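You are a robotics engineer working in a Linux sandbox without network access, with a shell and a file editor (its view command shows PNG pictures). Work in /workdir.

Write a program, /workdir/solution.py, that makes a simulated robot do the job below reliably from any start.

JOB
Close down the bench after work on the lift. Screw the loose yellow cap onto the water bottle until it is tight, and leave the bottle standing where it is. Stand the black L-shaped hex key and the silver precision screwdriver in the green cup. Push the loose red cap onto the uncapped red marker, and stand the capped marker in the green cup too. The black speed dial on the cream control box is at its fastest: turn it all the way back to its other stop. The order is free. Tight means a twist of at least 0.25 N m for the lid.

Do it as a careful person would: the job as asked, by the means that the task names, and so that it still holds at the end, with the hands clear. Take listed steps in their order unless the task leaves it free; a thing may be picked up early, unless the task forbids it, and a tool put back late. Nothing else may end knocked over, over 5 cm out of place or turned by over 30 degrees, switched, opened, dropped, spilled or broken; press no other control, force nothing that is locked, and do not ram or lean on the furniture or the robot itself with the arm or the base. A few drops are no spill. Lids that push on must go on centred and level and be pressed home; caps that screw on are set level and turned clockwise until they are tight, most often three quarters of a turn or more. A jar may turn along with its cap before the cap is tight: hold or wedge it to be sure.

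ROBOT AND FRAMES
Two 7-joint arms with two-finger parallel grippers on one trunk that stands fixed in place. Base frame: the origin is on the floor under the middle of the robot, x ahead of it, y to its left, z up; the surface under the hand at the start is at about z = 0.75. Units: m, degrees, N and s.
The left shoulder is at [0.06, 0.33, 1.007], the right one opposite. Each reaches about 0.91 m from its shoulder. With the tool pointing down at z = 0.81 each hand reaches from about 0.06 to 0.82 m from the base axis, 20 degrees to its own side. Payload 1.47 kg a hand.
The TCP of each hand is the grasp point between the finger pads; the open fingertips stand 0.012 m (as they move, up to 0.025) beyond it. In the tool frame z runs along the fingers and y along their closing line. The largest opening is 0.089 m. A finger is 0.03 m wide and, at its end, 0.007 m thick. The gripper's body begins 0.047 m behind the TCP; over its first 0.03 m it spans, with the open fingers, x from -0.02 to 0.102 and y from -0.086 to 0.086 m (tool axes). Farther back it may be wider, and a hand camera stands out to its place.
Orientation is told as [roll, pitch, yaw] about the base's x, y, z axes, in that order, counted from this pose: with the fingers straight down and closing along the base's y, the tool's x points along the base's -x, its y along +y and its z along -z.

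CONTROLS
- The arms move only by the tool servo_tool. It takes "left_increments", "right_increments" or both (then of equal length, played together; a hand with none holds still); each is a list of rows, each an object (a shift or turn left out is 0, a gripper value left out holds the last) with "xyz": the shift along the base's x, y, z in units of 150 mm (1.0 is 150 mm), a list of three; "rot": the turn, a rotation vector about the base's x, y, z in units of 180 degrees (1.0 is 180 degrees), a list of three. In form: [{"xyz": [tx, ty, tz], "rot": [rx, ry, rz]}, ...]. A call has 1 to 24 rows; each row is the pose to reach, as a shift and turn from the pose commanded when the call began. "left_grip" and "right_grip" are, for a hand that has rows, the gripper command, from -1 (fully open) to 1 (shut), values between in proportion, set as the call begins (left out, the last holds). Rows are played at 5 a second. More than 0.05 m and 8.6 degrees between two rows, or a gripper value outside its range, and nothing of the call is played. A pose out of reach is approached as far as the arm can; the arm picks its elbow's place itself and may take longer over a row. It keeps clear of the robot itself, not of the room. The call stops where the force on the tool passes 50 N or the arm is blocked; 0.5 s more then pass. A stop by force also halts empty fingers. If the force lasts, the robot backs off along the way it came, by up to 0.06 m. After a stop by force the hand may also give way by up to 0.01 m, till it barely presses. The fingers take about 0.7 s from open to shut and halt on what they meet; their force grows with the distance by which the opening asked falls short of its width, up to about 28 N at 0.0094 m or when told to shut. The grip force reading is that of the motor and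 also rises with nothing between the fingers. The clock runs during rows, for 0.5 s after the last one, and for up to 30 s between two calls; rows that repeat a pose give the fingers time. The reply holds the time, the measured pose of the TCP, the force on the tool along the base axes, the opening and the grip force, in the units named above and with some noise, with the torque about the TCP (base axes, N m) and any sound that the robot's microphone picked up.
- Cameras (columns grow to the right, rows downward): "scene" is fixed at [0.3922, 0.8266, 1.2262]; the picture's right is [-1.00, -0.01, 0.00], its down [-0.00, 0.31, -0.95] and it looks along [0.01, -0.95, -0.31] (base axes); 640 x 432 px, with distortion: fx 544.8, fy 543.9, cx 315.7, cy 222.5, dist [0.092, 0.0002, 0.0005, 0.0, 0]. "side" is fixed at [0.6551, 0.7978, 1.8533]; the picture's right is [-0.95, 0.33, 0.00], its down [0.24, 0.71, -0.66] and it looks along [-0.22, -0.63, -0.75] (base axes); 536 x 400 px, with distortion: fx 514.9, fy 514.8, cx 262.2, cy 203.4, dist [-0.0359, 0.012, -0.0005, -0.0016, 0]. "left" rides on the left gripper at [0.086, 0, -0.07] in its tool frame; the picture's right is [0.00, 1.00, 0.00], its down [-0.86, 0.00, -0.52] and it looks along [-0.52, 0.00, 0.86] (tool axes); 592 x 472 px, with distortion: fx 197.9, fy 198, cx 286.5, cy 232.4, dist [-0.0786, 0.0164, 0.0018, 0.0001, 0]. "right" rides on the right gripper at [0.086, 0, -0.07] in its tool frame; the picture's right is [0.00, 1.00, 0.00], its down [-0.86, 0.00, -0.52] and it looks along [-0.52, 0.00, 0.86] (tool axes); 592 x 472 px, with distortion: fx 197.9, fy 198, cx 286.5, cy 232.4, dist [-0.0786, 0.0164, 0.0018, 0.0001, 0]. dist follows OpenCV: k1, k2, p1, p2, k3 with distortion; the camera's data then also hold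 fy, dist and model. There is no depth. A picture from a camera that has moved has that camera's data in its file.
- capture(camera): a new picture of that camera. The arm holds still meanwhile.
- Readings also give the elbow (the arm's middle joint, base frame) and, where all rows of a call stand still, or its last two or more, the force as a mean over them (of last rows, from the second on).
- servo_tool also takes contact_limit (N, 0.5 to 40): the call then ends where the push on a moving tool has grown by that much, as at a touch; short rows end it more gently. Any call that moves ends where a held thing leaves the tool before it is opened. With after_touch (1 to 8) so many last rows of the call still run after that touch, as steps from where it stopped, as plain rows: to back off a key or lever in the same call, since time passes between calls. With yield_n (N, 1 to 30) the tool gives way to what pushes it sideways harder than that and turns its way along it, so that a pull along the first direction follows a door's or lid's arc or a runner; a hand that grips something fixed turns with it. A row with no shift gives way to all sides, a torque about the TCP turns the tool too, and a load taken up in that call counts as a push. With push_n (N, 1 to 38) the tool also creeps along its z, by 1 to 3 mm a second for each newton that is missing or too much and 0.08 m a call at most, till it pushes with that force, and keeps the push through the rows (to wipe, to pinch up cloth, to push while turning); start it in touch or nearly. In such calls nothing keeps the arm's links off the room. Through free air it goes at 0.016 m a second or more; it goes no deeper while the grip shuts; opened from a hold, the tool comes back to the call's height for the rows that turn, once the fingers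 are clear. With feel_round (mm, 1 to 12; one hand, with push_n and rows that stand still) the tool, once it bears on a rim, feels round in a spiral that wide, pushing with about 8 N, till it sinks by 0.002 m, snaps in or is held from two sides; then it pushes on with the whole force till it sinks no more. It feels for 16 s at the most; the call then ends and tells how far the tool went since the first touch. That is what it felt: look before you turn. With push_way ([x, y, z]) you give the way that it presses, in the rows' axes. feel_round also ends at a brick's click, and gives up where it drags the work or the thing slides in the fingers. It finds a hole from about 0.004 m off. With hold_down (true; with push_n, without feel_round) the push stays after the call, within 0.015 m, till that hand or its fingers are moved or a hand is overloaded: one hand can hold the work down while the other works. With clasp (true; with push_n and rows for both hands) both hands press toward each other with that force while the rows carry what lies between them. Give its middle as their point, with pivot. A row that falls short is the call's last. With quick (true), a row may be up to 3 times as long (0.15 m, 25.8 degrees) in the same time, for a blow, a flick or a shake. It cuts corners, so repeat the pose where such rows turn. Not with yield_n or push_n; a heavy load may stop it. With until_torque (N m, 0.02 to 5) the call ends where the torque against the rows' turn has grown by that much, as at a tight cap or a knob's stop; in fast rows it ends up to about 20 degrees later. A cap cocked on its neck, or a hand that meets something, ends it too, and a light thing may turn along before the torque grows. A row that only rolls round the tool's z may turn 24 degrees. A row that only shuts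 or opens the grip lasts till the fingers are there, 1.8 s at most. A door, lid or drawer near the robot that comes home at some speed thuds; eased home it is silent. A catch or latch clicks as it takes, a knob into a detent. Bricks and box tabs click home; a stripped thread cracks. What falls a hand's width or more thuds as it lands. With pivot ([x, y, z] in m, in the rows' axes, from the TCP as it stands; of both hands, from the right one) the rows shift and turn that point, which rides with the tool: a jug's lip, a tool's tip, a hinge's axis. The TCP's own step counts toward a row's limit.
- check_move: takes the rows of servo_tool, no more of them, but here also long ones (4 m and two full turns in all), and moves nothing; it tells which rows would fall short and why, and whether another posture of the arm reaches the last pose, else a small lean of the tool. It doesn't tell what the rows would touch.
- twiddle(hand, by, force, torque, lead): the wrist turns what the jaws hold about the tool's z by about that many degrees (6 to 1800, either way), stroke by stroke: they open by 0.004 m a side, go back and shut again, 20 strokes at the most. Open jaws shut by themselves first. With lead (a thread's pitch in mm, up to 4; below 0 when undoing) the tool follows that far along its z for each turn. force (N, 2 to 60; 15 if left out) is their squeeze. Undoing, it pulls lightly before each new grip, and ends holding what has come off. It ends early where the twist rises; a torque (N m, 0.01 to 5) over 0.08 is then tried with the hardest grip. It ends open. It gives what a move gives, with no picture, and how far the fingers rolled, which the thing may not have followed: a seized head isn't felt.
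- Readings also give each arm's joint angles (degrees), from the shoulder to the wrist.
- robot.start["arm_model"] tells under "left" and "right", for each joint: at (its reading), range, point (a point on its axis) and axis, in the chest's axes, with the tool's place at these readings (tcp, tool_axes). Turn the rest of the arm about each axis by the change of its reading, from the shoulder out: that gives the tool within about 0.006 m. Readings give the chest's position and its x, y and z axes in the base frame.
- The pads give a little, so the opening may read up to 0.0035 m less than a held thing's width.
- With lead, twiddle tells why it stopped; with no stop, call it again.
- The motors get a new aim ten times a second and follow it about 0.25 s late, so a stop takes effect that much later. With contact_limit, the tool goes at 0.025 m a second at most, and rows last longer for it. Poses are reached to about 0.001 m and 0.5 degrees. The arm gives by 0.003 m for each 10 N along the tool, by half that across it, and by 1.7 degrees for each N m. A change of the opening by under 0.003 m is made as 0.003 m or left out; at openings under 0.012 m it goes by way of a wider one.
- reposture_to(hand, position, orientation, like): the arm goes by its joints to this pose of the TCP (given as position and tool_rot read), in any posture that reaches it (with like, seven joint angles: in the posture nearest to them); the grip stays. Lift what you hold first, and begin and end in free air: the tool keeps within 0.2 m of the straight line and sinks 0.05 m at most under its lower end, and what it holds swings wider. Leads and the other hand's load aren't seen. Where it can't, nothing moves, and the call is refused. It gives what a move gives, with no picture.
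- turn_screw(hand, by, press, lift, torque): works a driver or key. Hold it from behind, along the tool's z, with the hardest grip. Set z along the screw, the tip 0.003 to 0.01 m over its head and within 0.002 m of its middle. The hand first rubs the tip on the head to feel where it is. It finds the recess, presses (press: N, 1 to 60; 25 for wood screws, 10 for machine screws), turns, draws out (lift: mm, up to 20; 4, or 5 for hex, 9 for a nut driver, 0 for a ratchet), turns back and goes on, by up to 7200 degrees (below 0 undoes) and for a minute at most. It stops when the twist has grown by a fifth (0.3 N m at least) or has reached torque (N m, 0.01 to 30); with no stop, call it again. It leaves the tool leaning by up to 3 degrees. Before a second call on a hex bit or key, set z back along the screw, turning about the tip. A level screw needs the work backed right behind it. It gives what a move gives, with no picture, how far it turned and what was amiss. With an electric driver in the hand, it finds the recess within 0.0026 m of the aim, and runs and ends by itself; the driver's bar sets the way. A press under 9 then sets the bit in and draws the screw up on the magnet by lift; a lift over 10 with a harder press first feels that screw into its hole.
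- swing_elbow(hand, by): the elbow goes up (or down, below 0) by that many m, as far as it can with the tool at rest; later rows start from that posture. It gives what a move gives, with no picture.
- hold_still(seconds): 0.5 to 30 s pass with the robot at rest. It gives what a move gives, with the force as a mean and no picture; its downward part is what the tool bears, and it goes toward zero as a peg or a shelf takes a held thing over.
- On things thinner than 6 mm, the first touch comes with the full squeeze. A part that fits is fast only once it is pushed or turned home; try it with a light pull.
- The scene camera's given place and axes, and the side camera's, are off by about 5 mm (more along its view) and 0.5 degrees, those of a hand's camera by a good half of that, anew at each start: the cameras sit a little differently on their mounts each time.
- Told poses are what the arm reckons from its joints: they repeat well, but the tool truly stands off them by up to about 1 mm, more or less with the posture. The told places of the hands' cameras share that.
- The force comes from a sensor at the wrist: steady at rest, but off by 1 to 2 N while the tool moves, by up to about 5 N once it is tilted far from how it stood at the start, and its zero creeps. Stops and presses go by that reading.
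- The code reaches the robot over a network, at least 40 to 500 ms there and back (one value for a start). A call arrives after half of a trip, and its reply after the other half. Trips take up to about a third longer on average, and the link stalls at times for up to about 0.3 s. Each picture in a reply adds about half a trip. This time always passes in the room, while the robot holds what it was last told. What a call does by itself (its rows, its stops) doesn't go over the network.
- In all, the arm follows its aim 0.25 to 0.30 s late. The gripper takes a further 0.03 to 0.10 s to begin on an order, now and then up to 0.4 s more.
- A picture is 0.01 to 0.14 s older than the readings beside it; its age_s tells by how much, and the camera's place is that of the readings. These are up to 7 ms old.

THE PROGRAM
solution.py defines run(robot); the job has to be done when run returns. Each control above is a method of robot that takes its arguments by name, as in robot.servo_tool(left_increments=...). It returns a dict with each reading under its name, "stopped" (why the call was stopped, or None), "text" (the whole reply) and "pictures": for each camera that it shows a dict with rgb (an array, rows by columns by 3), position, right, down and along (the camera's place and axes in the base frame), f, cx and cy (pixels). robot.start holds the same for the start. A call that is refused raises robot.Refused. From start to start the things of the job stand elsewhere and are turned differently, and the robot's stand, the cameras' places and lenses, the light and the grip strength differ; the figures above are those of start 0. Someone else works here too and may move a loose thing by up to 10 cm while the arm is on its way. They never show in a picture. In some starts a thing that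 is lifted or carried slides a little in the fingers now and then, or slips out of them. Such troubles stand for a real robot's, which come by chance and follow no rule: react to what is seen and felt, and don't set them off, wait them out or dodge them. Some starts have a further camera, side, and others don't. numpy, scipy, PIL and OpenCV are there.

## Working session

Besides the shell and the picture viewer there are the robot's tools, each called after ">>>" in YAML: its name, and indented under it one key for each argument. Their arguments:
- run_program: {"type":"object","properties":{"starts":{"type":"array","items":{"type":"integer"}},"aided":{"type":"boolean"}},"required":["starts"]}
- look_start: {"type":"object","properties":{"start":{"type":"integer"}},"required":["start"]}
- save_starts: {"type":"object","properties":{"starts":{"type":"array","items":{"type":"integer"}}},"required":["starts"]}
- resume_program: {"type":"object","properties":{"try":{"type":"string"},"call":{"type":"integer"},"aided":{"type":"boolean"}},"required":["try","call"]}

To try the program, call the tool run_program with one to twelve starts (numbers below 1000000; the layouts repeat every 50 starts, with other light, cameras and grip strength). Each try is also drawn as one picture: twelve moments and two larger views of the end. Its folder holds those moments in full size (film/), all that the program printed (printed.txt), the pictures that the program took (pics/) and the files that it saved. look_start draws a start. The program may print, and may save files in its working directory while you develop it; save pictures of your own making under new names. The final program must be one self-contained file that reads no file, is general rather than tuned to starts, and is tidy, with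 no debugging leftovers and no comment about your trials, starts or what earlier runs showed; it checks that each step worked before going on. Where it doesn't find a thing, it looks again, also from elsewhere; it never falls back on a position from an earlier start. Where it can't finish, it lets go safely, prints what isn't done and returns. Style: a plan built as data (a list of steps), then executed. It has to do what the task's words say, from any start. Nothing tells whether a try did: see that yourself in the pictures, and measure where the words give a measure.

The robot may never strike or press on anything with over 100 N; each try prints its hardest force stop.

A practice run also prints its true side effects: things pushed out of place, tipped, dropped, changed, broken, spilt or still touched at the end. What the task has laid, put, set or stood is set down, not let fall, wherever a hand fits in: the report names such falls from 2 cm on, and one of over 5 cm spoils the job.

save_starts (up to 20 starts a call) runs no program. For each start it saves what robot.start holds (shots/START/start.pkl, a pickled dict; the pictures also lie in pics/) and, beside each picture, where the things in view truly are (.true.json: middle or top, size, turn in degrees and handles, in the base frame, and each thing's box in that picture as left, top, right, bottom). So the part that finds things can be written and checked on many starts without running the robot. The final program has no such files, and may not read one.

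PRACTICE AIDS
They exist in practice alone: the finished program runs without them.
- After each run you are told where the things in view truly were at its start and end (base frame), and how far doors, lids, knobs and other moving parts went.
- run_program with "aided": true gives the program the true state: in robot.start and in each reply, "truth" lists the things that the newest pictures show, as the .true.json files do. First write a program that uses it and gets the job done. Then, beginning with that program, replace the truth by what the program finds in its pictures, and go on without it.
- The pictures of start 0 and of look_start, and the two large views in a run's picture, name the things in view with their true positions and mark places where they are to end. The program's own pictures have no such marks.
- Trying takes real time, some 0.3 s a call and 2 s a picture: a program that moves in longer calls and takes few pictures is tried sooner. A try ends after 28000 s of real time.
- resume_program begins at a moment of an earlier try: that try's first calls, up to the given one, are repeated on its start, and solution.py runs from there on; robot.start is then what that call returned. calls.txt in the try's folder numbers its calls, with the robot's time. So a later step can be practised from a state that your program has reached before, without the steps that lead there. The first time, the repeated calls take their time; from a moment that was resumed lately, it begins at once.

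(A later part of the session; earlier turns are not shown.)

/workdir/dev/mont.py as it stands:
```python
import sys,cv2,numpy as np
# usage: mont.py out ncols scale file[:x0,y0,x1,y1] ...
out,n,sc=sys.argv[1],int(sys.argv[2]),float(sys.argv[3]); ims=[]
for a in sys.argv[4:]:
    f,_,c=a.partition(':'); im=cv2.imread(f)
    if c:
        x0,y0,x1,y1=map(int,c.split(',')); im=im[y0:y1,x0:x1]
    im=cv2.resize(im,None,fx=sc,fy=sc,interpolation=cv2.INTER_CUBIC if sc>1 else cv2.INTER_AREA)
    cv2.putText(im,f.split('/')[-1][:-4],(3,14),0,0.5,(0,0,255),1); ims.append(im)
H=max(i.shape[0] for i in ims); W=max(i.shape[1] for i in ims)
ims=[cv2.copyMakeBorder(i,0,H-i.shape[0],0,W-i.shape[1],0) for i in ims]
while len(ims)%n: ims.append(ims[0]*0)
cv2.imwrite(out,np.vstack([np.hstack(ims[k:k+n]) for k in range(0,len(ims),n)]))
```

View /workdir/dev/m.png

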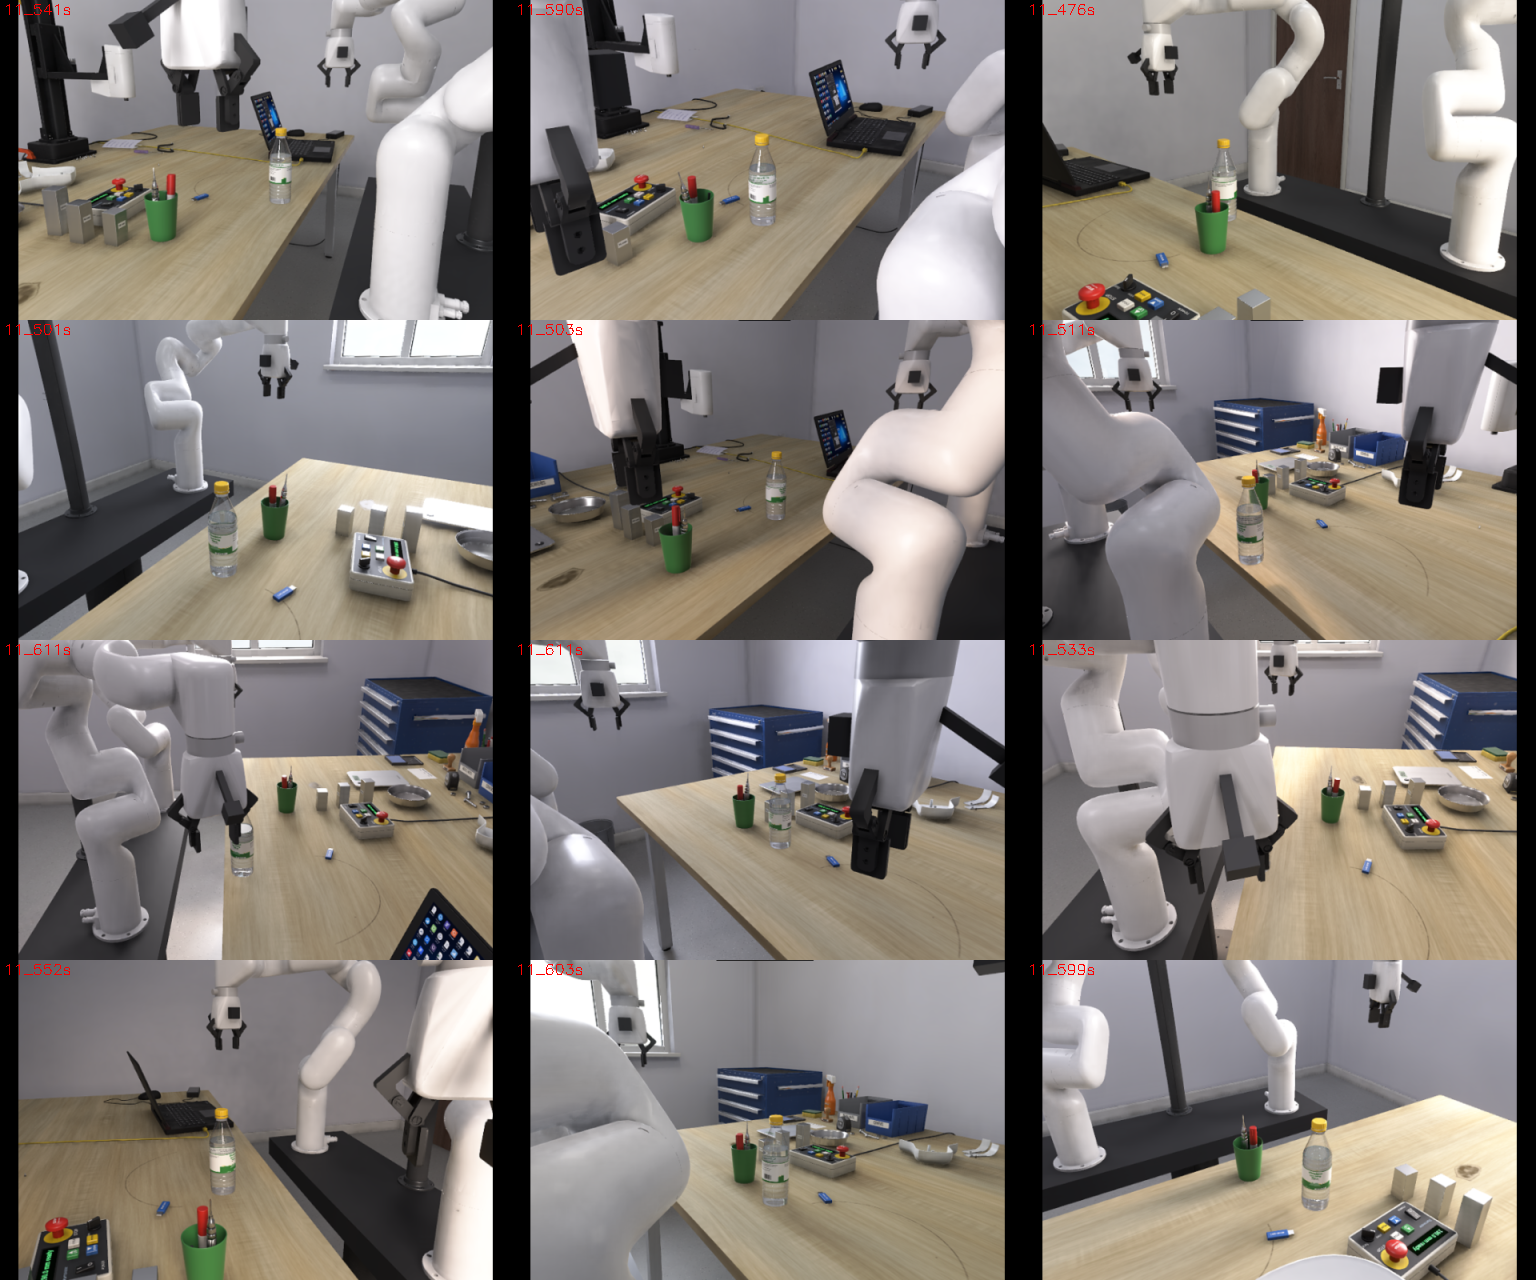

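```bash
cd /workdir && for d in runs/060_start*; do echo "== $d"; cat $d/printed.txt | head -20; cmp $d/solution.py solution.py; done; tail -75 solution.py
```

```text
== runs/060_start1102
done: screw the lid onto the bottle
done: turn the speed dial to slow
done: stand the hex key in the cup
done: make room round the cup
done: stand the screwdriver in the cup
done: push the cap onto the marker
done: stand the marker in the cup
== runs/060_start1105
stand the hex key in the cup: the key slipped from the fingers
done: screw the lid onto the bottle
done: turn the speed dial to slow
done: stand the hex key in the cup
done: make room round the cup
done: stand the screwdriver in the cup
done: push the cap onto the marker
done: stand the marker in the cup
== runs/060_start1108
done: screw the lid onto the bottle
done: turn the speed dial to slow
done: stand the hex key in the cup
done: make room round the cup
done: stand the screwdriver in the cup
done: push the cap onto the marker
done: stand the marker in the cup
== runs/060_start1112
done: screw the lid onto the bottle
done: turn the speed dial to slow
done: stand the hex key in the cup
done: make room round the cup
done: stand the screwdriver in the cup
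done: push the cap onto the marker
done: stand the marker in the cup
== runs/060_start1116
done: screw the lid onto the bottle
done: turn the speed dial to slow
done: stand the hex key in the cup
done: make room round the cup
done: stand the screwdriver in the cup
done: push the cap onto the marker
done: stand the marker in the cup
== runs/060_start1120
done: screw the lid onto the bottle
done: turn the speed dial to slow
done: stand the hex key in the cup
done: make room round the cup
done: stand the screwdriver in the cup
done: push the cap onto the marker
done: stand the marker in the cup
== runs/060_start1124
push the cap onto the marker: the marker slipped from the fingers
done: screw the lid onto the bottle
done: turn the speed dial to slow
done: stand the hex key in the cup
done: make room round the cup
done: stand the screwdriver in the cup
done: push the cap onto the marker
done: stand the marker in the cup
== runs/060_start1128
done: screw the lid onto the bottle
done: turn the speed dial to slow
done: stand the hex key in the cup
done: make room round the cup
done: stand the screwdriver in the cup
done: push the cap onto the marker
done: stand the marker in the cup
== runs/060_start1134
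done: screw the lid onto the bottle
done: turn the speed dial to slow
done: stand the hex key in the cup
done: make room round the cup
done: stand the screwdriver in the cup
done: push the cap onto the marker
done: stand the marker in the cup
== runs/060_start1138
done: screw the lid onto the bottle
done: turn the speed dial to slow
done: stand the hex key in the cup
done: make room round the cup
done: stand the screwdriver in the cup
done: push the cap onto the marker
done: stand the marker in the cup
== runs/060_start1140
done: screw the lid onto the bottle
done: turn the speed dial to slow
done: stand the hex key in the cup
done: make room round the cup
done: stand the screwdriver in the cup
done: push the cap onto the marker
done: stand the marker in the cup
== runs/060_start1147
done: screw the lid onto the bottle
done: turn the speed dial to slow
done: stand the hex key in the cup
done: make room round the cup
done: stand the screwdriver in the cup
done: push the cap onto the marker
done: stand the marker in the cup
            spot = self.in_cup.pop(name)
            self.survey()
            if name in self.things or "cup" not in self.things:
                raise Trouble(f"the {name} is not in the cup")
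            self.in_cup[name] = spot

    # ---- between the steps

    def recover(self):
        """Opens the fingers that carry nothing and lets go of the bottle; frees both hands to look for a lost thing."""
        for hand in HANDS:
            if hand not in self.held and hand != self.holder and self.rig.opening(hand) < 0.04:
                self.release(hand)
        if self.holder and not self.carrier("lid"):
            self.lid_on_neck()
        self.free_bottle()
        if self.lost:
            self.let_go()

    def let_go(self):
        for hand in list(self.held):
            self.set_down(hand)

    def withdraw(self):
        for hand in HANDS:
            self.park(hand)


@dataclass
class Step:
    title: str
    action: str
    arguments: tuple = ()
    after: str = ""


PLAN = [
    Step("screw the lid onto the bottle", "close_bottle"),
    Step("turn the speed dial to slow", "turn_dial"),
    Step("stand the hex key in the cup", "stand_in_cup", ("key",)),
    Step("make room round the cup", "clear_round_cup"),
    Step("stand the screwdriver in the cup", "stand_in_cup", ("screwdriver",)),
    Step("push the cap onto the marker", "cap_marker"),
    Step("stand the marker in the cup", "stand_in_cup", ("capped marker",), after="push the cap onto the marker"),
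]
PASSES, ATTEMPTS = 3, 4     # through the plan, and at each step that is not done in a pass


def attempt(title, action, *arguments):
    try:
        action(*arguments)
        return True
    except Trouble as trouble:
        print(f"{title}: {trouble}")
    except (ArithmeticError, LookupError, TypeError, ValueError, cv2.error) as error:
        print(f"{title}: could not be worked out ({error!r})")
    return False


def run(robot):
    job, done = Job(robot), set()
    attempt("look over the bench", job.survey)
    for step in PLAN * PASSES:
        if step.title in done or (step.after and step.after not in done):
            continue
        for _ in range(ATTEMPTS):
            if attempt(step.title, getattr(job, step.action), *step.arguments):
                done.add(step.title)
                break
            attempt("get free", job.recover)
        else:
            attempt("let go", job.let_go)
    attempt("withdraw", job.withdraw)
    for step in PLAN:
        print(("done: " if step.title in done else "NOT done: ") + step.title)
```

```bash
cd /workdir && for s in 1124 1134; do ls runs/060_start$s/film; ls runs/060_start$s/pics/*.png | tail -8; done; python3 dev/mont.py dev/m2.png 3 0.8 $(for s in 1124 1134; do ls runs/060_start$s/film/* | tail -7 | head -6; done)
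```

```text
00_0s.png
01_44s.png
02_69s.png
03_95s.png
04_124s.png
05_163s.png
06_200s.png
07_255s.png
08_322s.png
09_403s.png
10_500s.png
11_611s.png
runs/060_start1124/pics/303_right.png
runs/060_start1124/pics/304_left.png
runs/060_start1124/pics/310_right.png
runs/060_start1124/pics/311_left.png
runs/060_start1124/pics/322_left.png
runs/060_start1124/pics/326_right.png
runs/060_start1124/pics/332_left.png
runs/060_start1124/pics/344_left.png
00_0s.png
01_22s.png
02_60s.png
03_79s.png
04_108s.png
05_143s.png
06_181s.png
07_225s.png
08_289s.png
09_350s.png
10_437s.png
11_533s.png
runs/060_start1134/pics/238_right.png
runs/060_start1134/pics/239_left.png
runs/060_start1134/pics/245_right.png
runs/060_start1134/pics/246_left.png
runs/060_start1134/pics/254_left.png
runs/060_start1134/pics/259_right.png
runs/060_start1134/pics/265_left.png
runs/060_start1134/pics/274_left.png
```

View /workdir/dev/m2.png

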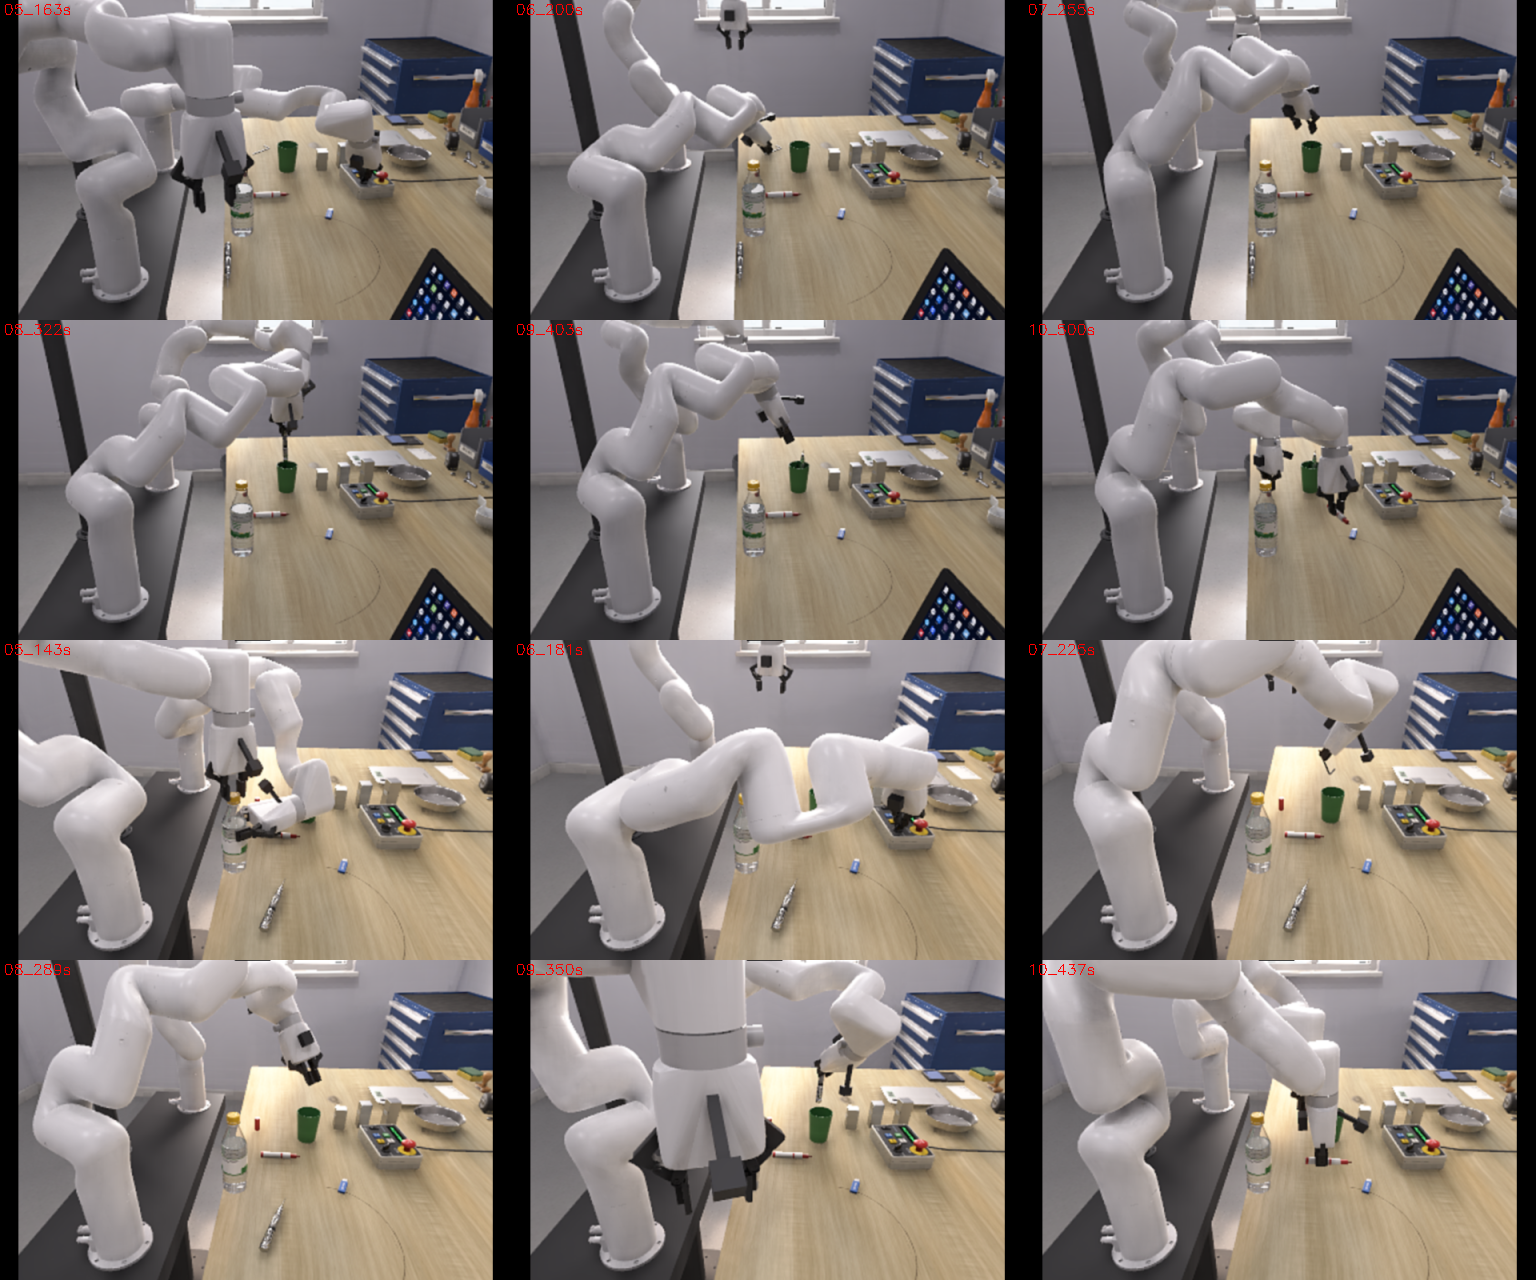

